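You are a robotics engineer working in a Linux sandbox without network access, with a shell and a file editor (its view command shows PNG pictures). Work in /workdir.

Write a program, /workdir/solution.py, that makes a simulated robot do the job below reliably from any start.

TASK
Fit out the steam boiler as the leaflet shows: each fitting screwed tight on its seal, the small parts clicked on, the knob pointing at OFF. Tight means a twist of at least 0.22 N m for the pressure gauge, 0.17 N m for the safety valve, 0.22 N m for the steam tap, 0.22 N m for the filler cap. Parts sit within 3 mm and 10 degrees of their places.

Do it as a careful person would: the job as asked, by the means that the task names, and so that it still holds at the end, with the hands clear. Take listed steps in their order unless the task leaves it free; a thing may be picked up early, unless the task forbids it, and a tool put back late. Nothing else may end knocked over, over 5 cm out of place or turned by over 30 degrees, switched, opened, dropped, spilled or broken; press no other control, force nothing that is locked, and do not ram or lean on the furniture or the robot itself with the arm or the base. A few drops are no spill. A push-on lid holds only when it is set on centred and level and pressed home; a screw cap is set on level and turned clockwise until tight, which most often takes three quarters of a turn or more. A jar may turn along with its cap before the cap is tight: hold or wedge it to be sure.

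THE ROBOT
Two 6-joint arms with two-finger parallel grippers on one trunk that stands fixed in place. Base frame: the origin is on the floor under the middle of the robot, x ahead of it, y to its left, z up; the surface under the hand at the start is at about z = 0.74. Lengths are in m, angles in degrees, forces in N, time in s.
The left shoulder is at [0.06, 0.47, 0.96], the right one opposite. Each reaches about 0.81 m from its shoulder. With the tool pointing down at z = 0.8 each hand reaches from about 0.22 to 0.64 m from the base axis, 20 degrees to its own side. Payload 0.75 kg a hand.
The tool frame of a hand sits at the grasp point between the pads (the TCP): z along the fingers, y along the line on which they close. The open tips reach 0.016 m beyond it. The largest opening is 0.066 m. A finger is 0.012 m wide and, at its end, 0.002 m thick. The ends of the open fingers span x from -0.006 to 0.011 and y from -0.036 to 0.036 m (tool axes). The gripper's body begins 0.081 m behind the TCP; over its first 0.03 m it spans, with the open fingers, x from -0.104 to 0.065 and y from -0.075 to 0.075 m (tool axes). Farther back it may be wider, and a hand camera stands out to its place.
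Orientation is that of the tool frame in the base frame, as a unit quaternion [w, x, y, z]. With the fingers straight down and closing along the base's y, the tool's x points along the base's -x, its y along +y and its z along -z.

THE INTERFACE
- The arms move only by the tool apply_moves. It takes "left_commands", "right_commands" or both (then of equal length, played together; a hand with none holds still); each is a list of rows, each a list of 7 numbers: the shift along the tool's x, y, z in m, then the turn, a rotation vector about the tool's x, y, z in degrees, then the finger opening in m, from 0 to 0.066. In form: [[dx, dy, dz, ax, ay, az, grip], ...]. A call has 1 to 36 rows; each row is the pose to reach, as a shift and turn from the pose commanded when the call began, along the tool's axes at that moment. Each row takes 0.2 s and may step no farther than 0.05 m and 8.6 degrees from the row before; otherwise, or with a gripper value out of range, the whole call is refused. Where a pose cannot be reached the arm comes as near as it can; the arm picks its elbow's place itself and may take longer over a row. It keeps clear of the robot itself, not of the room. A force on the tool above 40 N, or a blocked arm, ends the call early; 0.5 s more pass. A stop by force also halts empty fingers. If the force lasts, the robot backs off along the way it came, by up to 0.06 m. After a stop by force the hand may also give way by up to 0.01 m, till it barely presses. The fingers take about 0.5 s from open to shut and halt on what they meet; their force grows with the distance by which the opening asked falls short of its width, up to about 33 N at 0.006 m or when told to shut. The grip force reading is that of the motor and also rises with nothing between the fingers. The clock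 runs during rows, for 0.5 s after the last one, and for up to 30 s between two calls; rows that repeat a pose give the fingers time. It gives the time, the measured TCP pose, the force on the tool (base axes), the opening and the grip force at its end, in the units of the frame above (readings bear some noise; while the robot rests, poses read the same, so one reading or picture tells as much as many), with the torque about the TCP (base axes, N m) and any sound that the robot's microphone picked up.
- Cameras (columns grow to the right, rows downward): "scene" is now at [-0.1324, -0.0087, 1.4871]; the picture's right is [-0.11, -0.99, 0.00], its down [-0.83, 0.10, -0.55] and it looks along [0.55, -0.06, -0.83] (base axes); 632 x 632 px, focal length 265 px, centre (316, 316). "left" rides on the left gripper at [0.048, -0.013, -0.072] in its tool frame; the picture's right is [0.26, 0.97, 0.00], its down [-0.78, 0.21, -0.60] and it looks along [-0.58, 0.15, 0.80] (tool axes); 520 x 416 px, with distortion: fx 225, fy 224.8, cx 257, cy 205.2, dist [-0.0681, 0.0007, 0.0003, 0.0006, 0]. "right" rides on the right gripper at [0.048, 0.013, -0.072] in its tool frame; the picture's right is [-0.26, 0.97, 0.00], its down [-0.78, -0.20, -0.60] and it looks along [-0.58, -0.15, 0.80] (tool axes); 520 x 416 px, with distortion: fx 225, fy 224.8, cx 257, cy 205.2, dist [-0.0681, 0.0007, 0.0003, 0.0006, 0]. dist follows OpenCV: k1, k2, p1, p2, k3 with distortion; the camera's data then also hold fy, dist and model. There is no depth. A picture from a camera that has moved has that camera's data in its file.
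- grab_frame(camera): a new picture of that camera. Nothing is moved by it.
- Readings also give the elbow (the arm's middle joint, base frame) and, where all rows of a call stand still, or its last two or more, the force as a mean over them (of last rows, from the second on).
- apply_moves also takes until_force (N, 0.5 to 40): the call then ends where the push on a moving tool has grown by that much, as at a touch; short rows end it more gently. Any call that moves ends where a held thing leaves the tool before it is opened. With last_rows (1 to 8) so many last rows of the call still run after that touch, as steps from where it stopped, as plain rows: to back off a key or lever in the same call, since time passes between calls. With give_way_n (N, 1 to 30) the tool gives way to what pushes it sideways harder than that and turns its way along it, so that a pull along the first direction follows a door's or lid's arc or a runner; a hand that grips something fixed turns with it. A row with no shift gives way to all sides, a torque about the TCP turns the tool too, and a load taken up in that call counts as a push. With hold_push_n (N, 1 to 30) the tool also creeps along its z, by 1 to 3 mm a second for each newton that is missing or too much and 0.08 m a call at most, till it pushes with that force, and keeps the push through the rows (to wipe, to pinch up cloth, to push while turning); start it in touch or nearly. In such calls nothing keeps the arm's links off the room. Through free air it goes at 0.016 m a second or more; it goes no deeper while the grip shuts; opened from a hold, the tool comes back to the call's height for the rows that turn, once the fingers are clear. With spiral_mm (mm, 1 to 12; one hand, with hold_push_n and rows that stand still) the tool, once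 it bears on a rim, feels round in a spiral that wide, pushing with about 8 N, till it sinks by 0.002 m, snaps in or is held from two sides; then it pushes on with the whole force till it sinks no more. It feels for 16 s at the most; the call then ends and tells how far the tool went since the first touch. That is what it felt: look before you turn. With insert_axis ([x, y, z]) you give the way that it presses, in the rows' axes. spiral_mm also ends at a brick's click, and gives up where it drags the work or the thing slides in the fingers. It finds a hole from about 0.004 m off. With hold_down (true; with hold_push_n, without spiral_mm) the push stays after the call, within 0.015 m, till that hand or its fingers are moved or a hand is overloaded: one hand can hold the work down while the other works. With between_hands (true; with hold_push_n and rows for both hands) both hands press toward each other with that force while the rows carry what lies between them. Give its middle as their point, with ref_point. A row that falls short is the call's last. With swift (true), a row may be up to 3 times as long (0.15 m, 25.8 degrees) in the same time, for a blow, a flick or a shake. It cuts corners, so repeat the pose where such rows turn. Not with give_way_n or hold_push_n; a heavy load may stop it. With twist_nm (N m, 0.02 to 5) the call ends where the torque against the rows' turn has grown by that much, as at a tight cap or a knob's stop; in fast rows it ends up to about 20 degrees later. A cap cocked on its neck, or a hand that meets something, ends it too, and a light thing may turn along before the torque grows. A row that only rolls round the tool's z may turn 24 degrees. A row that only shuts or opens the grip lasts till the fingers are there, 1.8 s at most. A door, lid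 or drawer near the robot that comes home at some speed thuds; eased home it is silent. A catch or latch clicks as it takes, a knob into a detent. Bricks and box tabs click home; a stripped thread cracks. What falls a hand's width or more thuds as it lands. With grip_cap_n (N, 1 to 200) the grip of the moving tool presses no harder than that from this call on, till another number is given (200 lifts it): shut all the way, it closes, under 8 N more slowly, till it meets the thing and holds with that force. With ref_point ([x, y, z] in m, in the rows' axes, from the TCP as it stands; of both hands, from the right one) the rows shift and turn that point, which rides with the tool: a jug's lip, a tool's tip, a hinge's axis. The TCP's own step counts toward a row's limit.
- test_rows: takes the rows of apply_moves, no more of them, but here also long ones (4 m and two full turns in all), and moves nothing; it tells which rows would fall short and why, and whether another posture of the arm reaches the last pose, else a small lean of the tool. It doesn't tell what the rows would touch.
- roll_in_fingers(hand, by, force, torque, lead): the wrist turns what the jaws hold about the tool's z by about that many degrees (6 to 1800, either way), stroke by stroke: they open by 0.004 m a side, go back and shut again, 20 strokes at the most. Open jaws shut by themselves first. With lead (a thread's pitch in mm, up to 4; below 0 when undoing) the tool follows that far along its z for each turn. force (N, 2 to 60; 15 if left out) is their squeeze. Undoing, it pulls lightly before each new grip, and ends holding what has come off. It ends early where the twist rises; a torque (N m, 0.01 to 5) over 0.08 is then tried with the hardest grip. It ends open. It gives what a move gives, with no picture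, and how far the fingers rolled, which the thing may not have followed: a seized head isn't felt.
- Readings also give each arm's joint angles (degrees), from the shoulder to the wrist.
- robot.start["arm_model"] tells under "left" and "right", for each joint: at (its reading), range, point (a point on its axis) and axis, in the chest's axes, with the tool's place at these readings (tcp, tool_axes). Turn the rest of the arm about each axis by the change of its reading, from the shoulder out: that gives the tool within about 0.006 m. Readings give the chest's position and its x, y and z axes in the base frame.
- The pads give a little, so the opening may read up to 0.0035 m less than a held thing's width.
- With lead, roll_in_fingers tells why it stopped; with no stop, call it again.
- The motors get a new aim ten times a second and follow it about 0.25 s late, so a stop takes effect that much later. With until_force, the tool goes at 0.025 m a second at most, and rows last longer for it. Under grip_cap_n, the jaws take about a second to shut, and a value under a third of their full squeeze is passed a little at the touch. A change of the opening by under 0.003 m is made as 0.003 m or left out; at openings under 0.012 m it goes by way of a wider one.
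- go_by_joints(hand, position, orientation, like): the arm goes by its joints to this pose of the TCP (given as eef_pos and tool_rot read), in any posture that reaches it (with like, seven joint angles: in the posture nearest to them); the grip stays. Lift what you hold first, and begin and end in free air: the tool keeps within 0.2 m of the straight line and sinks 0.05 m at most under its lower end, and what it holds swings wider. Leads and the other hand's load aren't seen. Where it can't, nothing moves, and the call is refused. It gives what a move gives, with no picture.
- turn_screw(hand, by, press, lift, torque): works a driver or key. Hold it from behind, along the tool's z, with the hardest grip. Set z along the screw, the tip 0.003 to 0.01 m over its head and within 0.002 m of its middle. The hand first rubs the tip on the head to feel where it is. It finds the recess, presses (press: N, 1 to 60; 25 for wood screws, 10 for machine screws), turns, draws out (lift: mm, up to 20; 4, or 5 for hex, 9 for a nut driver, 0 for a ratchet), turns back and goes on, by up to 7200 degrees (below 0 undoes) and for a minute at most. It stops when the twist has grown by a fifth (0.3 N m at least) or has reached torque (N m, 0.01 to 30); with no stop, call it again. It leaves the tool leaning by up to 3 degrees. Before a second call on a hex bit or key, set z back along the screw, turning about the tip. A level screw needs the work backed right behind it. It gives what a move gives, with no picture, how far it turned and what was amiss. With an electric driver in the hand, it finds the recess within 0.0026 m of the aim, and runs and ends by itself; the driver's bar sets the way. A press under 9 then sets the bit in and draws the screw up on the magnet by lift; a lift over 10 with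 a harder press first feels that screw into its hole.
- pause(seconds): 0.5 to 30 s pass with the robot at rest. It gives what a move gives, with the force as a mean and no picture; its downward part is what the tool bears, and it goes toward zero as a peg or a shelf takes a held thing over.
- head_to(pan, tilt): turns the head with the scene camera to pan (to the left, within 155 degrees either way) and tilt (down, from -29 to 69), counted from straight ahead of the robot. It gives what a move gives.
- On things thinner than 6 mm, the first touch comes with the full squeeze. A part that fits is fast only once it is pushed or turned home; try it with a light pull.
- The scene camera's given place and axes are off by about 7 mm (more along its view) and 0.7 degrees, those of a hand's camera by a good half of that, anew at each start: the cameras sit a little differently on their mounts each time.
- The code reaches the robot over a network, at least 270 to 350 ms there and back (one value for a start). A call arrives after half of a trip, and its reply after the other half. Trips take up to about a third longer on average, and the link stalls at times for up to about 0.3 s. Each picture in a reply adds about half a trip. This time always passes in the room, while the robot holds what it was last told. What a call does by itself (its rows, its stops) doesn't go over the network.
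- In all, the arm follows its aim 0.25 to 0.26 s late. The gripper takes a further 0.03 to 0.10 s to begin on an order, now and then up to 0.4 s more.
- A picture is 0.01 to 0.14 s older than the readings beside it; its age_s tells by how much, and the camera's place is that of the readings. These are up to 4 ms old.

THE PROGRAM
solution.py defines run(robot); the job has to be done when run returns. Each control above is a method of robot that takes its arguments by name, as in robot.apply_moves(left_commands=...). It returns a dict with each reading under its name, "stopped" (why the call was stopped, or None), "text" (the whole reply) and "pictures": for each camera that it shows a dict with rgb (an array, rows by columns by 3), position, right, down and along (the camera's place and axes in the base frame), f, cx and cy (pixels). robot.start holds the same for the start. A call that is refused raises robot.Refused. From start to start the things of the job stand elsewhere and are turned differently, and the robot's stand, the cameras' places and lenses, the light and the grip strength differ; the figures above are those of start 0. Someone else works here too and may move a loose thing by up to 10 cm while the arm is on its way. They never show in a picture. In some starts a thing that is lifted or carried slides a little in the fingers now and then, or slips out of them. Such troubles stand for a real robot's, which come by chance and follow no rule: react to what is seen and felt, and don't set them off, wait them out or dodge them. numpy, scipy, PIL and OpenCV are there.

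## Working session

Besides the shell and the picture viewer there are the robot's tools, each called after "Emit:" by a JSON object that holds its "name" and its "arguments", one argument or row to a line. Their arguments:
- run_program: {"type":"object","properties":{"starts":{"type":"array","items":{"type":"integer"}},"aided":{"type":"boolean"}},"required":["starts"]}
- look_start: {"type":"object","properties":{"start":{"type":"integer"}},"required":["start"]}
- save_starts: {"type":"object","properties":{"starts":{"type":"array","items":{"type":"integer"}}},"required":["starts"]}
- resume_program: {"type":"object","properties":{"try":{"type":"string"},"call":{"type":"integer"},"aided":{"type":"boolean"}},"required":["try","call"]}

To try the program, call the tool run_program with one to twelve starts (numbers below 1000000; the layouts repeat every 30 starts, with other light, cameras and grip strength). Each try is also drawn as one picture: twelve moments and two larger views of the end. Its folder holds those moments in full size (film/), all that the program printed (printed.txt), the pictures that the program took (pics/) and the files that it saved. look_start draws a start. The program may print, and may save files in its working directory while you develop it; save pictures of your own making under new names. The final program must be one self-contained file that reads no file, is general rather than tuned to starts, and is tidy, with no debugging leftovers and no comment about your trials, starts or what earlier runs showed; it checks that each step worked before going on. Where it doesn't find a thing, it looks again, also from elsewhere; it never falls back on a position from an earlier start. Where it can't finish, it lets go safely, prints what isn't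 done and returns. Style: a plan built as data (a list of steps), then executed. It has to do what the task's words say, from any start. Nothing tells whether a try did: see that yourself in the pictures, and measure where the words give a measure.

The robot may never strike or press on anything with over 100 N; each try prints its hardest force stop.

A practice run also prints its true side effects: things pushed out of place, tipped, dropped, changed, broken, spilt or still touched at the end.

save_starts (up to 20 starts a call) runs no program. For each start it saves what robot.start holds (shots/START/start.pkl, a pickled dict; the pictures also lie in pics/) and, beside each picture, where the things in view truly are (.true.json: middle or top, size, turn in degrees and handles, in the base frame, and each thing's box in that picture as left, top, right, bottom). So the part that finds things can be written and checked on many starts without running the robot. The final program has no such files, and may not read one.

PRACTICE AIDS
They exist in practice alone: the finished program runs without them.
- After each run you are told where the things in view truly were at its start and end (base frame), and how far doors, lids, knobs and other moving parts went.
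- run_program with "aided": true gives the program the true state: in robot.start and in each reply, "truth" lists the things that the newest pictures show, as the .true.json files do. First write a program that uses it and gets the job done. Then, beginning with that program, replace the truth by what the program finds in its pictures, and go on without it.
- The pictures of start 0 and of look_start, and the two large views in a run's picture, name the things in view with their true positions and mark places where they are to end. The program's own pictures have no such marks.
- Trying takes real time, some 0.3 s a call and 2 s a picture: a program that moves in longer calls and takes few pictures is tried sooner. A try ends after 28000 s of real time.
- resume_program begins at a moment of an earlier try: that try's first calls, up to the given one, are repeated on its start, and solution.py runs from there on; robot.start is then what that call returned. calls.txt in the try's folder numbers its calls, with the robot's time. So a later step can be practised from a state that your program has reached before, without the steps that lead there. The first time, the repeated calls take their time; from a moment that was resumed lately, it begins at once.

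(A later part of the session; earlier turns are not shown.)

```bash
cd /workdir && cat src/g_world.py src/h_moves.py
```

```text
# ---------------------------------------------------------------------------- what is known of the scene

# The unknowns of the calibration, with their usual sizes: for each arm its joint offsets, its camera's
# mount and its footing; then the height and tilt of the robot's stand, and the boiler's shift and turn.
ARM_DOUBT = [1.0, 0.6, 0.6, 3.0, 2.0, 3.5] + [3.5 * MM] * 3 + [0.35] * 3 + [1.5 * MM] * 3 + [0.15] * 2
DOUBT = np.diag(ARM_DOUBT * 2 + [2 * MM, 0.3, 0.3, 0.012, 0.012, 1.2]) ** 2
OWN = {'left': slice(0, 17), 'right': slice(17, 34)}
CELL = 0.004
LIKELY, SURE = 0.38, 0.72
GRID = np.stack(np.meshgrid(np.arange(0.235, 0.83, CELL), np.arange(-0.66, 0.66, CELL), indexing='ij'), -1)


def from_above(side, point, tilt=0.0, azimuth=0.0, roll=0.0):
    """A tool pose pointing down at a point, leaning outward from the shoulder or by an azimuth from that."""
    outward = heading(np.asarray(point) - SHOULDER[side])
    return shift(*np.moveaxis(point, -1, 0)) @ rot('z', outward + azimuth) @ rot('y', 180 - tilt) @ rot('z', roll)


class World:
    """The arms' true joint angles, the boiler's place and the things' places, all worked out from pictures."""

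    def __init__(self, robot):
        self.robot = robot
        self.arms = {side: Arm(robot, side) for side in SIDES}
        self.things = make_things()
        self.views, self.rng = [], np.random.default_rng(0)
        self.errors, self.doubt = np.zeros(len(DOUBT)), DOUBT
        self.first_views = {}
        self.boiler_guess = self.leaflet = None

    # The calibration

    def mount(self, side, errors):
        return nudge(nominal_mount(side), errors[..., OWN[side]][..., 6:12])

    def stand(self, side, errors):
        zero = 0 * errors[..., :1]
        footing = nudge(np.eye(4), np.concatenate([errors[..., OWN[side]][..., 12:], zero], -1), SHOULDER[side])
        whole = np.concatenate([zero, zero, errors[..., 34:37], zero], -1)
        return nudge(np.eye(4), whole, np.array([0.45, 0, TABLE])) @ footing

    def camera(self, view, errors=None):
        errors = self.errors if errors is None else errors
        tool = forward(view.side, view.read + errors[..., OWN[view.side]][..., :6])
        return self.stand(view.side, errors) @ tool @ self.mount(view.side, errors)

    def boiler_at(self, errors):
        return shift(errors[..., 37], errors[..., 38]) @ self.boiler_guess @ rot('z', errors[..., 39])

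    @property
    def boiler(self):
        return self.boiler_at(self.errors)

    def adopt(self, errors, doubt):
        self.errors, self.doubt = errors, doubt
        for side, arm in self.arms.items():
            arm.offset, arm.mount, arm.stand = errors[OWN[side]][:6], self.mount(side, errors), self.stand(side, errors)

    def calibrate(self, targets, search_with=(), least=0.25):
        """Updates the calibration from (view, shape, place, others), if the pictures bear the fit out."""
        targets = [(view, shape, lambda x, place=place: place(self.errors + x), others)
                   for view, shape, place, others in targets]
        start, reaches = None, (3, 2, 2)
        if search_with:
            backdrops = [Backdrop(view, others) for view, _, _, others in targets]
            seeds = self.rng.multivariate_normal(0 * self.errors, 0.6 * self.doubt, 500)
            start, _ = search(lambda x: np.mean([backdrop.overlap(shape, target[2](x)) for backdrop, target, shapes
                                                 in zip(backdrops, targets, search_with) for shape in shapes], 0),
                              0.3 * self.doubt, seeds, rounds=10)
            reaches = (9, 7, 5, 4, 3, 2, 2)
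        x, doubt, outlines = fit(targets, self.doubt, start, reaches)
        trusted = bool(agreement(outlines) > least and sum(outline.support for outline in outlines) > 40)
        if trusted:
            self.adopt(self.errors + x, doubt)
        return trusted

    def finger_targets(self, view):
        return [(view, finger, lambda errors, s=s: inverse(self.mount(view.side, errors)) @ shift(y=s * view.width / 2),
                 self.hand_bodies(view)[2:]) for finger, s in zip(FINGER, (1, -1))]

    def boiler_target(self, view):
        others = [body for body in self.bodies(view) if body[0] is not BOILER]
        return view, BOILER, lambda errors: inverse(self.camera(view, errors)) @ self.boiler_at(errors), others

    def calibrate_mount(self, view):
        """Fits the camera's mount to the open fingers in its picture."""
        self.first_views[view.side] = view
        found = self.calibrate(self.finger_targets(view), [[finger] for finger in FINGER])
        clear = np.isinf(Backdrop(view, self.hand_bodies(view)).distance)
        view.past_fingers = cv2.erode(clear.astype(np.uint8), np.ones((7, 7))) > 0
        return found

    def calibrate_on_boiler(self, view, searching=False):
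        view.shows_boiler = self.calibrate([self.boiler_target(view)], [[BOILER, BOILER_MARKS]] * searching)
        return view.shows_boiler

    def calibrate_afresh(self, views):
        """Solves for the whole calibration from all these views at once."""
        targets = [self.boiler_target(view) for view in views if view.shows_boiler]
        targets += [target for view in views for target in self.finger_targets(view)]
        errors, doubt, _ = fit(targets, DOUBT, self.errors, (4, 3, 2, 2))
        self.adopt(errors, doubt)

    def find_fixtures(self, picture):
        """A first place for the boiler, and the leaflet's, from a picture of the head camera."""
        view = View(picture)
        back = inverse(pose(picture['position'], np.array([picture['right'], picture['down'], picture['along']]).T))
        backdrop = Backdrop(view, [])

        def place(x, height):
            return shift(x[..., 0], x[..., 1], height + x[..., 2]) @ rot('z', x[..., 3])

        def locate(shapes, xs, ys, height, turn_doubt):
            seeds = np.array([(x, y, 0, 0) for x in xs for y in ys])
            doubt = np.diag([0.008, 0.008, 0.005, turn_doubt]) ** 2
            x, score = search(lambda x: np.mean([backdrop.overlap(shape, back @ place(x, height))
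                                                 for shape in shapes], 0), doubt, seeds)
            x += fit([(view, shapes[0], lambda dx: back @ place(x + dx, height), [])], doubt)[0]
            return place(x * [1, 1, 0, 1], height), score

        across = np.arange(-0.2, 0.21, 0.012)
        boiler, score = locate([BOILER, BOILER_MARKS], np.arange(0.36, 0.61, 0.012), across, TABLE + BOILER_HEIGHT, 1)
        self.boiler_guess = pose(boiler[:3, 3])
        self.leaflet = locate([LEAFLET], np.arange(0.64, 0.79, 0.02), across[::2], TABLE, 4)[0]
        return score > 0.25

    # What stands where

    def placed(self, without=()):
        held = [arm.held for arm in self.arms.values()]
        return [thing for thing in self.things.values()
                if thing.T is not None and thing not in without and thing not in held]

    def bulks(self, without=()):
        bulks = ROOM_BULKS + [LEAFLET_BULK.moved(self.leaflet)] + [bulk.moved(self.boiler) for bulk in BOILER_BULKS]
        return bulks + [bulk.moved(thing.T) for thing in self.placed(without) for bulk in thing.bulks]

    def hand_bodies(self, view):
        back = inverse(self.arms[view.side].mount)
        return [(shape, back @ shift(y=s * view.width / 2)) for pair in (FINGER, KNUCKLE)
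                for shape, s in zip(pair, (1, -1))]

    def bodies(self, view, without=()):
        """All known bodies in the frame of a view's camera."""
        back = inverse(self.camera(view))
        bodies = self.hand_bodies(view) + [(BOILER, back @ self.boiler), (BOILER_FOOT, back @ self.boiler),
                                           (LEAFLET, back @ self.leaflet), (OFF_TABLE, back @ self.boiler)]
        if view.held is not None and view.held not in without:
            bodies.append((view.held.shape, inverse(self.arms[view.side].mount) @ view.in_hand))
        return bodies + [(thing.shape, back @ thing.T) for thing in self.placed(without)]

    def floor(self, xy):
        """The height of what a thing would rest on at these places."""
        supports = [BOILER_BULKS[0].moved(self.boiler)]
        supports += [bulk.moved(thing.T) for thing in self.placed() if thing.colour == WOOD for bulk in thing.bulks]
        height = np.full(xy.shape[:-1], TABLE)
        for bulk in supports:
            inside = bulk.distance(np.concatenate([xy, np.full(height.shape + (1,), bulk.T[2, 3])], -1)) < 0
            height = np.maximum(height, inside * (bulk.T[2, 3] + bulk.half[2]))
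        return height

    # Looking

    def view_of(self, arm, picture):
        view = View(picture)
        view.side, view.read, view.width = arm.side, arm.read, arm.width
        view.held, view.in_hand = arm.held, arm.in_hand
        self.views = self.views[-29:] + [view]
        return view

    def look(self, arm):
        return self.view_of(arm, self.robot.grab_frame(camera=arm.side)['pictures'][arm.side])

    def sharpness(self, side, camera, points, distance):
        """From 0 to 1, how well a hand's camera at that pose shows each point, past its open fingers."""
        view = self.first_views[side]
        local = apply(inverse(camera), points)
        pixels, far = view.project(local), norm(local, axis=1)
        shows = view.contains(pixels, 20) & (local[:, 2] > 0.6 * far) & view.past_fingers[view.cells(pixels, 4)]
        rays = unit(points - camera[:3, 3])
        for solid, T in ((BOILER_BOX, self.boiler), (LEAFLET.solids[0], self.leaflet)):
            shows &= solid.hit(apply(inverse(T), camera[:3, 3]), rays @ T[:3, :3]) > far
        return shows * np.minimum(1, (distance / far) ** 2) * ramp(-rays[:, 2], 0.2, 0.65)

    def coverage(self, views, points, distance):
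        return sum(self.sharpness(view.side, self.camera(view), points, distance) for view in views)

    def vantage(self, arm, points, worth, distance, bulks, unlike=()):
        """How much of what is worth seeing an empty hand's camera can show, and from which joint angles;
        postures like those of the given views count less."""
        count, uniform = 2000, self.rng.uniform
        back = uniform(0.7, 1.25, count) * distance - 0.075
        tools = from_above(arm.side, points[self.rng.choice(len(points), count, p=worth / worth.sum())],
                           uniform(0, 55, count), uniform(-130, 130, count), uniform(-180, 180, count)) \
            @ shift(uniform(-0.05, 0.4, count) * back - 0.01, 0, -back)
        q = arm.joints_for(tools)
        usable = np.flatnonzero((slack(q) > 2) & (tools[:, 1, 3] * SIGN[arm.side] > -0.15))[:250]
        if len(usable):
            usable = usable[clearance(tools[usable], hand_balls(WIDE), bulks) > 0.022][:110]
        gains = np.array([worth @ self.sharpness(arm.side, tools[i] @ arm.mount, points, distance) for i in usable])
        gains /= 1 + np.abs(q[usable] - arm.q).max(1) / 700
        for view in unlike:
            gains *= ramp(norm((q[usable] - view.read) * [2, 1.5, 1.5, 1, 1, 0.7], axis=1), 10, 130)
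        return (gains.max(), q[usable[gains.argmax()]]) if len(gains) else (0.0, None)

    # Finding things

    def refine(self, thing, T, views, doubt, shape=None, reaches=(6, 5, 4, 3, 2, 2)):
        """The pose near T at which the thing's outline lies on the pictures' edges, and how well it does."""
        shape, centre = shape or thing.shape, thing.middle
        scenes = [(view, inverse(self.camera(view)), self.bodies(view, [thing])) for view in views]
        x, _, outlines = fit([(view, shape, lambda x, back=back: back @ vary(T, centre, x), others)
                              for view, back, others in scenes], np.diag(doubt) ** 2, reaches=reaches)
        return vary(T, centre, x), outlines

    def best_spin(self, thing, T, views, shape):
        """T turned about its axis to where a spout, a mark or a corner shows."""
        spins = [T @ rot('z', angle) for angle in np.arange(0, thing.period, 90 if thing.colour == WOOD else 20)]
        scenes = [(view, inverse(self.camera(view)), self.bodies(view, [thing])) for view in views]
        return max(spins or [T], key=lambda spin: sum(Outline(view, shape, back @ spin, others, 3).support
                                                      for view, back, others in scenes))

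    def uneven(self, thing, T):
        rim = apply(T, thing.middle)[:2] + thing.shape.radius * rot('z', AZIMUTHS)[:, :2, 0]
        on_peg = thing.name in PEG_SEATS and abs(T[2, 3] - TABLE - PEG_SEATS[thing.name][2, 3]) < 0.006
        return thing.colour != WOOD and not on_peg and np.ptp(self.floor(rim)) > 0.003

    def rest_doubt(self, thing, T, spread, swing):
        """How far a resting thing may be from T, in the order of vary(); on level ground its tilt is known."""
        uneven, lying = self.uneven(thing, T), abs(T[2, 2]) < 0.8
        tipping = 4 if uneven else 2 if lying else 0.3
        return np.array([spread, spread, (4 if uneven else 2) * MM, tipping, tipping, swing if lying else 0.1, 10])

    def grounded(self, thing, T, rest):
        """T at the height of a resting pose, unless the ground there is uneven."""
        return T if self.uneven(thing, T) else above(T, apply(rest, thing.middle)[2] - apply(T, thing.middle)[2])

    def sightings(self, thing, backdrops):
        """The places where most views show a patch of the thing's colour."""
        height = thing.resting(thing.tilts[0], 0, 0, 0)
        height = apply(height, thing.shape.skin[0][thing.shape.skin[2] == thing.colour])[:, 2].mean()
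        points = np.dstack([GRID, self.floor(GRID) + height])
        seen = weight = 0
        for backdrop in backdrops:
            local = apply(inverse(self.camera(backdrop.view)), points)
            shows, likeness = backdrop.evidence(local, thing.colour)
            shows = shows / (norm(local, axis=-1) ** 2 + 0.05) * 0.1
            seen, weight = seen + shows * likeness, weight + shows
        size = 0.4 * thing.shape.radius / CELL
        near, wide = (cv2.GaussianBlur(seen / (weight + 0.15), (0, 0), size * k) for k in (1, 2.5))
        response = near - 0.7 * wide
        peaks = (response == cv2.dilate(response, np.ones((2 * int(2 * size) + 3,) * 2))) & (response > 0.06)
        return GRID[peaks][np.argsort(-response[peaks])[:4]]

    def try_at(self, thing, T, backdrops):
        """The merit of the best pose for the thing resting about as at T, and that pose."""
        shape, tilt = thing.whole, angle_between(T[:3, 2], UP)
        probes = apply(T, shape.centre) + 0.6 * shape.radius * np.vstack([np.eye(3), -np.eye(3)[:2]])
        shown = [self.coverage([backdrop.view], probes, 0.1).mean() for backdrop in backdrops]
        backdrops = [backdrops[i] for i in np.argsort(shown)[::-1][:3] if shown[i] > 0.15 * max(shown)]
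        if not backdrops:
            return 0.0, None
        views, lying = [backdrop.view for backdrop in backdrops], 20 < tilt < 160
        backs = [inverse(self.camera(view)) for view in views]

        def overlap(poses):
            return np.mean([backdrop.overlap(shape, back @ poses) for backdrop, back in zip(backdrops, backs)], 0)

        yaws, spins = range(0, 360 if lying else 1, 20), range(0, thing.period or 1, 90 if lying else 15)
        seeds = np.array([(0, 0, 0, 0, 0, yaw, spin) for yaw in yaws for spin in spins], float)
        doubt = self.rest_doubt(thing, T, 0.002 + 0.12 * shape.radius, 12)
        x, score = search(lambda x: overlap(vary(T, thing.middle, x)), np.diag(doubt) ** 2, seeds)
        best = (0.0, None)
        for flip in (0, 180)[:1 + lying]:
            if score > 0.1 and best[0] < SURE:
                found, _ = self.refine(thing, vary(T, thing.middle, x + flip * np.eye(7)[5]), views, doubt, shape, (6, 4))
                found = self.best_spin(thing, found, views, shape)
                found, outlines = self.refine(thing, found, views, doubt, shape, (4, 3, 2))
                merit = agreement(outlines) + 0.3 * overlap(found[None])[0] - 0.05 * (abs(tilt - thing.tilts[0]) > 20)
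                best = max(best, (merit, self.grounded(thing, found, T)), key=lambda claim: claim[0])
        return best

    def claim(self, thing, backdrops):
        """The merit of the thing's likeliest pose in these views, and that pose."""
        places, board = self.sightings(thing, backdrops), self.things['seal board']
        starts = [thing.resting(tilt, *xy, self.floor(xy)) for tilt in thing.tilts for xy in places]
        if thing.name in PEG_SEATS and board.T is not None:
            starts.insert(0, board.T @ PEG_SEATS[thing.name])
        best = (0.0, None)
        for T in starts:
            if best[0] < SURE:
                best = max(best, self.try_at(thing, T, backdrops), key=lambda found: found[0])
        return best

    def identify(self, views):
        """Places the things that are not yet placed: the wooden ones in turn, then whichever shows best."""
        missing = [thing for thing in self.things.values() if thing.T is None]
        for group in [[t] for t in missing if t.colour == WOOD] + [[t for t in missing if t.colour != WOOD]]:
            claims = {}
            while group:
                if len(claims) < len(group):
                    backdrops = [Backdrop(view, self.bodies(view)) for view in views]
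                    claims.update({thing: self.claim(thing, backdrops) for thing in group if thing not in claims})
                winner = max(group, key=lambda thing: claims[thing][0])
                if claims[winner][0] < LIKELY:
                    break
                winner.T = claims.pop(winner)[1]
                group.remove(winner)
                claims = {thing: (merit, T) for thing, (merit, T) in claims.items() if T is None or norm(
                    apply(T, thing.middle) - winner.centre) > 0.7 * (thing.shape.radius + winner.shape.radius)}


# ---------------------------------------------------------------------------- getting about and looking round

UNKNOWN_CLUTTER = slab((230, 900), (-700, 700), (740, 815))
SURVEY_POINTS = GRID[::7, ::7].reshape(-1, 2)


class Mover(World):
    """Moves one arm at a time, while the other waits aside."""

    def rest_posture(self, side):
        return solve(side, from_above(side, [0.30, 0.42 * SIGN[side], 1.06]))

    def balls(self, arm):
        balls = hand_balls(max(arm.grip, arm.width))
        if arm.held is None:
            return balls
        points = np.vstack([bulk.moved(arm.in_hand).surface() for bulk in arm.held.bulks])
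        return np.vstack([balls, np.c_[points, np.full(len(points), 0.002)]])

    def go(self, arm, q, bulks=None):
        """Takes an arm to these joint angles by a free way."""
        for other in self.arms.values():
            if other is not arm and np.abs(other.q - self.rest_posture(other.side))[:3].max() > 12:
                self.travel(other, self.rest_posture(other.side), bulks)
        self.travel(arm, q, bulks)

    def travel(self, arm, q, bulks):
        bulks = self.bulks() if bulks is None else bulks
        if not arm.in_step:
            arm.jump(arm.q)
        for margin in (0.028, 0.015, 0.006):
            path = route(arm, arm.q, q, self.balls(arm), bulks, margin)
            if path is not None:
                break
        else:
            raise Trouble(f'no free way for the {arm.side} arm')
        arm.insist(arm.follow(path[1:], pace=0.9 if margin > 0.02 and not arm.cradling else 0.5))

    def sweep(self, arm, points, worth, views, distance, most, bulks):
        """Takes pictures of those points that the views so far show least, while that pays."""
        for _ in range(most):
            wanted = worth * 0.3 ** self.coverage(views, points, distance)
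            gain, q = self.vantage(arm, points, wanted, distance, bulks)
            if gain < 0.02 * worth.sum():
                return
            self.go(arm, q, bulks)
            views.append(self.look(arm))
            self.calibrate_on_boiler(views[-1])

    def survey(self):
        """Calibrates both arms on the boiler and finds what lies on the table."""
        views = [self.view_of(arm, self.robot.start['pictures'][side]) for side, arm in self.arms.items()]
        for view in views:
            self.calibrate_mount(view)
        for side, arm in self.arms.items():
            arm.jump(self.rest_posture(side))
        if not self.find_fixtures(self.robot.grab_frame(camera='scene')['pictures']['scene']):
            raise Trouble('the boiler is not in sight')
        for view in views:
            self.calibrate_on_boiler(view, searching=True)
        table = np.c_[SURVEY_POINTS, self.floor(SURVEY_POINTS) + 0.015]
        for side, arm in self.arms.items():
            own = [view for view in views if view.side == side and view.shows_boiler]
            for distance in (0.3, 0.24, 0.22, 0.2, 0.2, 0.24, 0.24):
                if len(own) < 5:
                    marks, bulks = apply(self.boiler, BOILER_MARKS.centres), self.bulks() + [UNKNOWN_CLUTTER]
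                    self.go(arm, self.vantage(arm, marks + 0.005 * UP, np.ones(len(marks)), distance, bulks, own)[1], bulks)
                    views.append(self.look(arm))
                    own += [views[-1]] * self.calibrate_on_boiler(views[-1], searching=len(own) < 4)
            if len(own) < 4:
                raise Trouble(f'the {side} camera cannot make out the boiler')
            worth = ramp(table[:, 1] * SIGN[side], -0.08, 0.02) * (norm(table - SHOULDER[side], axis=1) < 0.8) \
                * (table[:, 2] < 0.8) * (LEAFLET_BULK.moved(self.leaflet).distance(table) > 0.02)
            self.sweep(arm, table, worth * ramp(np.abs(table[:, 1]), 0.7, 0.55), views, 0.3, 7, bulks)
        self.calibrate_afresh(views)
        self.identify(views)
```

```bash
cd /workdir && cat src/i_grasps.py src/j_hands.py src/k_mates.py src/l_plan.py
```

```text
# ---------------------------------------------------------------------------- choosing how to take a thing

HOVER = 0.04
REGRASP_COST = 2.0
Grasp = namedtuple('Grasp', 'arm hold tool point index')


def awkwardness(arm, tools, width, bulks, lifts=(0, 0.015, HOVER)):
    """The cost of coming straight down to each tool pose; infinite where there is no reach or no room."""
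    cost = (angle_between(tools[:, :3, 2], -UP) / 60) ** 2
    cost[cost > 1.4] = np.inf
    spare, room = np.full(len(tools), 99.0), np.full(len(tools), 1.0)
    q = arm.joints_for(tools)
    cost += ramp(q[:, 2], 70, 40) ** 2 + ramp(q[:, 4], 35, 15) ** 2
    for lift in lifts:
        open_ = np.isfinite(cost)
        spare[open_] = np.minimum(spare[open_], slack(arm.joints_for(above(tools[open_], lift))))
        cost[spare < 0] = np.inf
    for lift in lifts:
        open_ = np.isfinite(cost)
        if open_.any():
            room[open_] = np.minimum(room[open_], clearance(above(tools[open_], lift), hand_balls(width), bulks))
        cost[room < 1.5 * MM] = np.inf
    return cost + ramp(spare, 16, 0) ** 2 + 2 * ramp(room, 9 * MM, 0) ** 2


class Planner(Mover):
    """Chooses the arm, the grasp and any stop on the table by which a thing gets to its place."""

    def grasp_costs(self, holds, T, bulks, play=0.005, dropping=False):
        """The cost of each grasp on a thing at pose T, by arm, hold, lean and azimuth."""
        costs = np.full((2, len(holds), len(LEANS), len(AZIMUTHS)), np.inf, np.float32)
        for i, arm in enumerate(self.arms.values()):
            for j, hold in enumerate(holds):
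                tools = above(T, max(0, MM - hold.low) * dropping) @ hold.tools[hold.fits.any(1)]
                costs[i, j, hold.fits.any(1)] = awkwardness(arm, tools.reshape(-1, 4, 4), hold.opening(play),
                                                            bulks).reshape(tools.shape[:2]) + 0.3 * j
        return costs

    def grasp_at(self, holds, index):
        side, kind, lean, azimuth = index
        hold = holds[kind]
        return Grasp(self.arms[SIDES[side]], hold, hold.tools[lean, azimuth], hold.points[lean], tuple(index))

    def best_grasp(self, hold, T, bulks, play):
        costs = self.grasp_costs([hold], T, bulks, play)
        if np.isinf(costs.min()):
            raise Trouble('there is no room for a hand')
        return self.grasp_at([hold], np.unravel_index(costs.argmin(), costs.shape))

    def by_spin(self, thing, T, spins, bulks, dropping=False):
        """The poses that T gives at these steps of spin, and what each grasp costs there."""
        costs = self.grasp_costs(thing.holds, T, bulks, 0.004, dropping)
        return [(T @ rot('z', AZIMUTHS[k]), np.roll(costs, -k, -1)) for k in spins]

    def free_spots(self, thing, bulks):
        """Free places on the table: one between the arms and one in front of each."""
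        points = np.c_[GRID[8::3, ::3].reshape(-1, 2), np.full(GRID[8::3, ::3].size // 2, TABLE + 0.01)]
        inland = -TABLE_TOP.moved(self.boiler).distance(points) - 0.015
        room = np.min([inland] + [bulk.distance(points) for bulk in bulks], 0) - thing.shape.radius
        crowding = np.where(room > 0.006, 0.08 * ramp(room, 0.05, 0), np.inf)
        far = [norm(points - SHOULDER[side], axis=1) for side in SIDES]
        wishes = [np.maximum(*far)] + [norm(points[:, :2] - (0.42, 0.33 * SIGN[side]), axis=1) / 3 for side in SIDES]
        return [points[np.argmin(wish + crowding), :2] for wish in wishes]

    def stops(self, thing, bulks, dropping):
        """The poses in which the thing could be set down on its way, with the grasps' costs."""
        every, found = range(len(AZIMUTHS)), []
        for x, y in self.free_spots(thing, bulks):
            for tilt in thing.tilts:
                T = thing.resting(tilt, 0, 0, TABLE)
                if tilt == 0:
                    found += self.by_spin(thing, shift(x, y) @ T, every, bulks, dropping)
                elif tilt < 160 and thing.period != 360:
                    for yaw in range(0, 360, 30):
                        found += self.by_spin(thing, shift(x, y) @ rot('z', yaw) @ T, every, bulks)
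                elif tilt < 160 and abs(angle_between(thing.T[:3, 2], UP) - tilt) < 15:
                    T = T @ rot('z', heading(T[2, :2]) - heading(thing.T[2, :2]))
                    for yaw in range(0, 360, 30):
                        found += self.by_spin(thing, shift(x, y) @ rot('z', yaw) @ T, [0], bulks)
        return found

    def taking_costs(self, thing, bulks):
        fits = np.array([hold.fits for hold in thing.holds])
        for arm in self.arms.values():
            if arm.held is thing:
                costs = np.full((2,) + fits.shape, np.inf, np.float32)
                costs[arm.grasp.index] = 0
                return costs
        return np.where(fits, self.grasp_costs(thing.holds, thing.T, bulks), np.inf)

    def plan_transfer(self, thing, goals, bulks):
        """The first carry of the cheapest way to one of the goals: its cost, the grasp, the pose to set the
        thing at, and whether that is a goal."""
        taking = self.taking_costs(thing, bulks)
        own = np.where([hold.fits for hold in thing.holds], 0, np.inf).astype(np.float32)
        places, onward = goals, 2 * np.array([cost for _, cost in goals]) + own
        if (taking + onward).min() > REGRASP_COST + 1:
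            stops = self.stops(thing, bulks, False)
            places, retaking = goals + stops, np.array([cost for _, cost in stops]) + own
            setting = np.array([cost for _, cost in self.stops(thing, bulks, True)]) + own \
                if thing.name in PEG_SEATS else retaking
            for _ in range(2):
                rest = (retaking + onward.min(0)).min((1, 2, 3, 4), keepdims=True)
                onward = np.vstack([onward[:len(goals)], setting + rest + REGRASP_COST])
        total = taking + onward
        place, *index = np.unravel_index(total.argmin(), total.shape)
        return total.min(), self.grasp_at(thing.holds, index), places[place][0], place < len(goals)


# ---------------------------------------------------------------------------- taking and setting down


def unspun(T, like):
    """T turned about its own axis to be as near as it can to another pose."""
    return T @ rot('z', heading(T[:3, :3].T @ like[:3, 0]))


def on_boiler(site, height):
    """The pose, in the boiler's frame, of an upright thing on a site with its lower end that high (mm)."""
    return shift(*np.array([*SITES[site], height]) * MM)


class Handler(Planner):
    """Takes things, carries them and sets them down, looking before and after."""

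    def set_grip(self, arm, width, force=200):
        arm.grip = width
        arm.command([arm.aim], wait=1, grip_cap_n=force)

    def slide(self, arm, T, pace=0.3):
        if not arm.slide(T, pace=pace):
            raise Trouble(f'the {arm.side} arm was stopped')

    def hover(self, arm, T, opening):
        """Brings an empty hand to just above a tool pose."""
        arm.grip = opening
        self.go(arm, arm.joints_for(above(T, HOVER)))

    def merit(self, thing, T, view, outlines):
        """How well a fit is borne out by edges and colours."""
        backdrop = Backdrop(view, self.bodies(view, [thing]))
        return agreement(outlines) + 0.3 * backdrop.overlap(thing.shape, (inverse(self.camera(view)) @ T)[None])[0]

    def confirm(self, thing, views):
        """Refits a resting thing to close views of it."""
        doubt = self.rest_doubt(thing, thing.T, 0.003, 4) * [1, 1, 1, 1.5, 1.5, 1, 1]
        T, outlines = self.refine(thing, thing.T, views, doubt, reaches=(9, 7, 5, 3, 2, 2))
        merit = self.merit(thing, T, views[-1], outlines)
        self.report('confirm', thing, T, views, outlines, merit)
        if merit < LIKELY:
            raise Trouble(f'the {thing.name} is not where it was')
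        thing.T = T

    def take(self, thing, grasp):
        arm, hold, planned, views = grasp.arm, grasp.hold, thing.T, []
        self.hover(arm, planned @ grasp.tool, hold.opening(0.007))
        for height in (0.016, 0.008):
            views.append(self.look(arm))
            self.confirm(thing, views)
            target = (unspun(thing.T, planned) if hold.any_spin else thing.T) @ grasp.tool
            self.slide(arm, above(target, height), 0.1)
        arm.home_in(target, grasp.point, 0.8 * MM)
        if hold.loose:
            self.set_grip(arm, hold.width + 0.004)
            self.set_grip(arm, hold.width - 0.6 * MM * (thing.misses % 4))
        else:
            self.set_grip(arm, 0, thing.squeeze)
            if abs(arm.width + 0.001 - hold.width) > 0.004:
                raise Trouble(f'the fingers missed the {thing.name}')
        in_hand = inverse(arm.tool) @ thing.T
        off_centre = (in_hand[:3, 3] - inverse(grasp.tool)[:3, 3] + (in_hand - inverse(grasp.tool))[:3, 2] * hold.middle[2])[1]
        arm.held, arm.hold, arm.in_hand = thing, hold, shift(y=-off_centre) @ in_hand
        self.slide(arm, above(arm.tool, HOVER), 0.08 if hold.loose else 0.12)
        self.check_hand(arm, self.look(arm))

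    def check_hand(self, arm, view):
        """Measures how the held thing sits between the fingers."""
        thing, back, guess, pivot = arm.held, inverse(arm.mount), arm.in_hand, arm.hold.middle
        doubt = np.array([2 * MM, 0.5 * MM, 2 * MM, 1.5, 5, 1.5, 4])
        target = (view, thing.shape, lambda x: back @ vary(guess, pivot, x), self.bodies(view, [thing]))
        x, _, outlines = fit([target], np.diag(doubt) ** 2, reaches=(9, 7, 5, 3, 2, 2))
        T = arm.tool @ vary(guess, pivot, x)
        self.report('hand', thing, T, [view], outlines, self.merit(thing, T, view, outlines))
        if agreement(outlines) < 0.12:
            raise Trouble(f'the {thing.name} is not seen in the hand')
        arm.in_hand = view.in_hand = vary(guess, pivot, x)

    def let_go(self, arm):
        thing = arm.held
        thing.T, arm.held = arm.tool @ arm.in_hand, None
        self.set_grip(arm, arm.hold.opening(0.005), thing.squeeze)
        self.slide(arm, above(arm.tool, HOVER))

    def set_down(self, arm, place):
        """Sets the held thing on the table."""
        thing, drop = arm.held, max(-0.5 * MM, MM - arm.hold.low)
        self.go(arm, arm.joints_for(above(place @ inverse(arm.in_hand), HOVER)))
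        self.check_hand(arm, self.look(arm))
        target = above(place @ inverse(arm.in_hand), drop)
        self.slide(arm, above(target, 0.008), 0.15)
        arm.home_in(target, apply(arm.in_hand, thing.middle), 3 * MM, tries=6)
        self.let_go(arm)
        thing.T = place
        self.confirm(thing, [self.look(arm)])

    def bring(self, thing, site, height, spins):
        """Gets a thing into a hand that can set it on a site; returns that arm and the thing's pose there."""
        for _ in range(5):
            bulks = self.bulks([thing])
            goals = self.by_spin(thing, self.boiler @ on_boiler(site, height), spins, bulks)
            cost, grasp, place, final = self.plan_transfer(thing, goals, bulks)
            self.report_plan(thing, cost, grasp, place, final)
            if np.isinf(cost):
                raise Trouble(f'no hand can bring the {thing.name} to its place')
            self.take(thing, grasp)
            if final:
                return grasp.arm, inverse(self.boiler) @ place
            self.set_down(grasp.arm, place)
        raise Trouble(f'the {thing.name} does not come to lie well')

    def boiler_seen(self, view, site):
        """The boiler's pose as this one view shows it, which holds for small moves of that arm."""
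        guess, back, centre = self.boiler, inverse(self.camera(view)), np.r_[SITES[site], 0] * MM
        doubt = np.array([1.5 * MM] * 3 + [0.5] * 3 + [0.01])
        target = (view, BOILER, lambda x: back @ vary(guess, centre, x), self.boiler_target(view)[3])
        x, _, outlines = fit([target], np.diag(doubt) ** 2, reaches=(5, 3, 2, 2))
        self.report('boiler', None, x, [view], outlines, 0)
        return vary(guess, centre, x)

    def line_up(self, arm, site, seat, entry):
        """Brings the held thing upright over a site, its lower end just above the entry; returns the tool pose
        at which it would sit on its seat, given in the boiler's frame."""
        clear = entry - seat[2, 3]
        self.go(arm, arm.joints_for(above(self.boiler @ seat @ inverse(arm.in_hand), clear + 0.03)))
        for height, across in ((0.012, 3 * MM), (0.002, 0.6 * MM)):
            view = self.look(arm)
            self.check_hand(arm, view)
            seated = self.boiler_seen(view, site) @ seat @ inverse(arm.in_hand)
            arm.home_in(above(seated, clear + height), arm.in_hand[:3, 3], across)
        return seated

    def inspect(self, arm, thing, site):
        """Looks at a thing on its site; returns its pose from that site."""
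        view = self.look(arm)
        boiler = self.boiler_seen(view, site)
        doubt = np.array([MM, MM, 2.5 * MM, 4, 4, 0.1, 8])
        T, outlines = self.refine(thing, boiler @ inverse(self.boiler) @ thing.T, [view], doubt, reaches=(9, 7, 5, 3, 2, 2))
        merit = self.merit(thing, T, view, outlines)
        self.report('inspect', thing, T, [view], outlines, merit)
        if merit < 0.25:
            raise Trouble(f'the {thing.name} is not seen on its site')
        thing.T = self.boiler @ inverse(boiler) @ T
        return inverse(boiler @ on_boiler(site, 0)) @ T


# ---------------------------------------------------------------------------- fitting things on the boiler

PITCH = 2 * MM
TWIST = 0.3
PECKS = [(0, 0)] + [r * MM * rot('z', a)[:2, 0] for r in (0.9, 1.7) for a in (0, 120, 240, 60, 180, 300)]


class Fitter(Handler):
    """The ways in which a part goes on: each takes up the work wherever it stands."""

    def is_on(self, thing, step):
        T = inverse(self.boiler @ on_boiler(step.site, 0)) @ thing.T
        return norm(T[:2, 3]) < 2.5 * MM and angle_between(T[:3, 2], UP) < 15 and T[2, 3] < (step.rest + 3) * MM

    def insert(self, thing, step):
        """Slides a thing on till it rests, trying round about where it does not go on at once, and lets it go."""
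        arm, rest = self.bring(thing, step.site, step.rest, step.spins)
        for off in PECKS:
            target = self.line_up(arm, step.site, shift(*off) @ rest, step.entry * MM)
            left = arm.sink(target, arm.in_hand[:3, 3])
            self.report_peck(arm, step, off, target)
            if left < (step.entry - step.rest) * MM - 0.003:
                self.let_go(arm)
                thing.T = unspun(self.boiler @ above(rest, max(left, 0)), thing.T)
                return self.inspect(arm, thing, step.site)
            self.slide(arm, above(arm.tool, 0.022))
        raise Trouble(f'the {thing.name} does not go on')

    def perch(self, thing, step):
        """Lays a seal on the tip of its stud."""
        arm, rest = self.bring(thing, step.site, step.rest, step.spins)
        for _ in range(4):
            target = self.line_up(arm, step.site, rest, step.entry * MM)
            arm.home_in(target, arm.in_hand[:3, 3], tries=3)
            self.report_peck(arm, step, (0, 0), target)
            if norm(arm.error(target, arm.in_hand[:3, 3])[:2]) < 0.8 * MM:
                break
            self.slide(arm, above(arm.tool, 0.022))
        self.let_go(arm)
        return self.inspect(arm, thing, step.site)

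    def press(self, thing, step, width):
        """Presses a thing home with the fingertips that far apart (mm); returns whether it clicked."""
        hold, seat = Hold(thing.height / MM, width, 0, most_lean=60), self.boiler @ on_boiler(step.site, step.seat)
        bulks = [bulk for bulk in self.bulks([thing]) if norm(bulk.T[:2, 3] - seat[:2, 3]) > 0.002]
        grasp = self.best_grasp(hold, seat, bulks, 0)
        arm, rise = grasp.arm, thing.T[2, 3] - seat[2, 3]
        self.hover(arm, above(seat @ grasp.tool, rise - 0.015), hold.width)
        for height, across in ((0.01, 3 * MM), (0.0005, 0.8 * MM)):
            target = self.boiler_seen(self.look(arm), step.site) @ inverse(self.boiler) @ seat @ grasp.tool
            arm.home_in(above(target, rise + height), grasp.point, across)
        clicked = False
        for force in (6, 10, 14, 18, 22, 26, 29, 32, 34, 36):
            left = -arm.error(target, grasp.point)[2]
            went = arm.bear(above(target, left - 0.002), grasp.point, force)
            clicked = 'heard' in arm.reply['text']
            self.report_press(arm, thing, force, target, grasp.point)
            if clicked or not went or norm(arm.force) > 35 or left < -0.004:
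                break
        arm.relax()
        self.slide(arm, above(arm.tool, HOVER))
        thing.T = above(thing.T, -rise)
        self.set_grip(arm, WIDE)
        return clicked, self.inspect(arm, thing, step.site)

    def best_stroke(self, thing):
        """The grasp from which the longest easy turn can be made, and that turn."""
        costs = self.taking_costs(thing, self.bulks([thing]))
        costs[:, 1:] = np.inf
        worst, options = costs, []
        for steps in range(1, 21):
            worst = np.maximum(worst, np.roll(costs, steps, -1))
            options.append((worst.min() + 8 / steps, steps, worst.argmin()))
        cost, steps, index = min(options)
        if np.isinf(cost):
            raise Trouble(f'there is no room to turn the {thing.name}')
        return self.grasp_at(thing.holds, np.unravel_index(index, costs.shape)), 15 * steps

    def swing(self, arm, grasp, T, start, end, lead=0.0, **options):
        """Turns the hand clockwise round the axis of pose T; returns the angle that it got to."""
        angles = np.linspace(start, end, int(abs(end - start) / 2) + 2)
        drops = lead * (angles - start) / 360
        path = arm.joints_for(T @ shift(z=-drops) @ rot('z', -angles) @ grasp.tool)
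        went = arm.follow(path[1:], **options)
        return went, angles[np.abs(path - arm.q).sum(1).argmin()]

    def tighten(self, thing, step):
        """Turns a thing stroke by stroke, till a fresh grip meets the full twist at once."""
        grasp, stroke = self.best_stroke(thing)
        arm, T = grasp.arm, unspun(self.boiler @ on_boiler(step.site, (thing.T[2, 3] - self.boiler[2, 3]) / MM), thing.T)
        self.report_stroke(grasp, stroke)
        self.hover(arm, T @ grasp.tool, grasp.hold.opening(0.005))
        for height in (0.012, 0):
            seen = self.boiler_seen(self.look(arm), step.site) @ inverse(self.boiler)
            arm.home_in(above(seen @ T @ grasp.tool, height), grasp.point, 1.5 * MM)
        turned, stops = 0, 0
        while turned < 5 * 360 and stops < 6:
            self.set_grip(arm, 0)
            went, angle = self.swing(arm, grasp, seen @ T, 0, stroke, PITCH, pace=0.6, twist_nm=TWIST)
            twisted = not went and 'torque' in (arm.reply['stopped'] or '')
            self.report_turn(arm, thing, angle, went)
            if not went:
                arm.relax()
            self.set_grip(arm, grasp.hold.opening(0.004))
            turned, stops = turned + angle, stops + (not went)
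            T = above(T, -min(PITCH * angle / 360, T[2, 3] - self.boiler[2, 3] - step.seat * MM))
            if twisted and angle < 12 and stops > 1:
                break
            self.swing(arm, grasp, seen @ T, angle, 0, pace=0.9)
        thing.T = T @ rot('z', -turned)
        self.slide(arm, above(arm.tool, HOVER))
        self.set_grip(arm, WIDE)
        return twisted and angle < 12, self.inspect(arm, thing, step.site)

    def check_seated(self, thing, step, T, within=1.8 * MM):
        self.report_seat(thing, step, T)
        if abs(T[2, 3] - step.seat * MM) > within or not self.is_on(thing, step):
            raise Trouble(f'the {thing.name} is not down on its seat')

    def seat_seal(self, thing, step):
        if not self.is_on(thing, step):
            self.report_seat(thing, step, self.perch(thing, step))
        if not self.is_on(thing, step):
            raise Trouble(f'the {thing.name} lies askew')
        _, T = self.press(thing, step, 2 * thing.shape.corners[:, 0].max() / MM - 8.2)
        self.check_seated(thing, step, T)

    def drop_in(self, thing, step):
        self.check_seated(thing, step, self.insert(thing, step))

    def screw_on(self, thing, step):
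        if not self.is_on(thing, step):
            self.report_seat(thing, step, self.insert(thing, step))
        tight, T = self.tighten(thing, step)
        if not tight:
            raise Trouble(f'the {thing.name} does not come tight')
        self.check_seated(thing, step, T)

    def click_on(self, thing, step):
        if not self.is_on(thing, step):
            self.report_seat(thing, step, self.insert(thing, step))
        clicked, T = self.press(thing, step, 0)
        self.check_seated(thing, step, T, (3 if clicked else 1) * MM)


# ---------------------------------------------------------------------------- the job

# Heights are in mm over the boiler's top, for a part's lower end: where it enters its site, where it comes to
# rest by its own weight, and where it sits when it is home. Spins are the steps of AZIMUTHS that it may have.
Step = namedtuple('Step', 'action part site entry rest seat spins', defaults=[range(len(AZIMUTHS))])
PLAN = [
    Step(Fitter.seat_seal, 'black seal', 'WATER', 30.8, 30.0, 4.6),
    Step(Fitter.seat_seal, 'green seal', 'STEAM', 22.8, 22.0, 4.6),
    Step(Fitter.seat_seal, 'red seal', 'SAFETY', 22.8, 21.5, 4.6),
    Step(Fitter.seat_seal, 'blue seal', 'GAUGE', 22.8, 21.5, 4.6),
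    Step(Fitter.drop_in, 'strainer', 'WATER', 30.8, 8.8, 8.8),
    Step(Fitter.screw_on, 'filler cap', 'WATER', 30.8, 14.6, 8.6),
    Step(Fitter.screw_on, 'safety valve', 'SAFETY', 22.8, 14.6, 8.6),
    Step(Fitter.screw_on, 'steam tap', 'STEAM', 22.8, 14.6, 8.6),
    Step(Fitter.screw_on, 'pressure gauge', 'GAUGE', 22.8, 14.6, 8.6),
    Step(Fitter.click_on, 'red handwheel', 'STEAM', 66.1, 57.0, 55.0),
    Step(Fitter.click_on, 'green lens', 'green post', 8.6, 2.5, 0.5),
    Step(Fitter.click_on, 'red lens', 'red post', 8.6, 2.5, 0.5),
    Step(Fitter.click_on, 'blue stopper', 'OUTLET', 20.0, 6.0, 4.0),
    Step(Fitter.click_on, 'heat knob', 'knob pin', 11.8, 2.5, 0.5, [0]),
]
```

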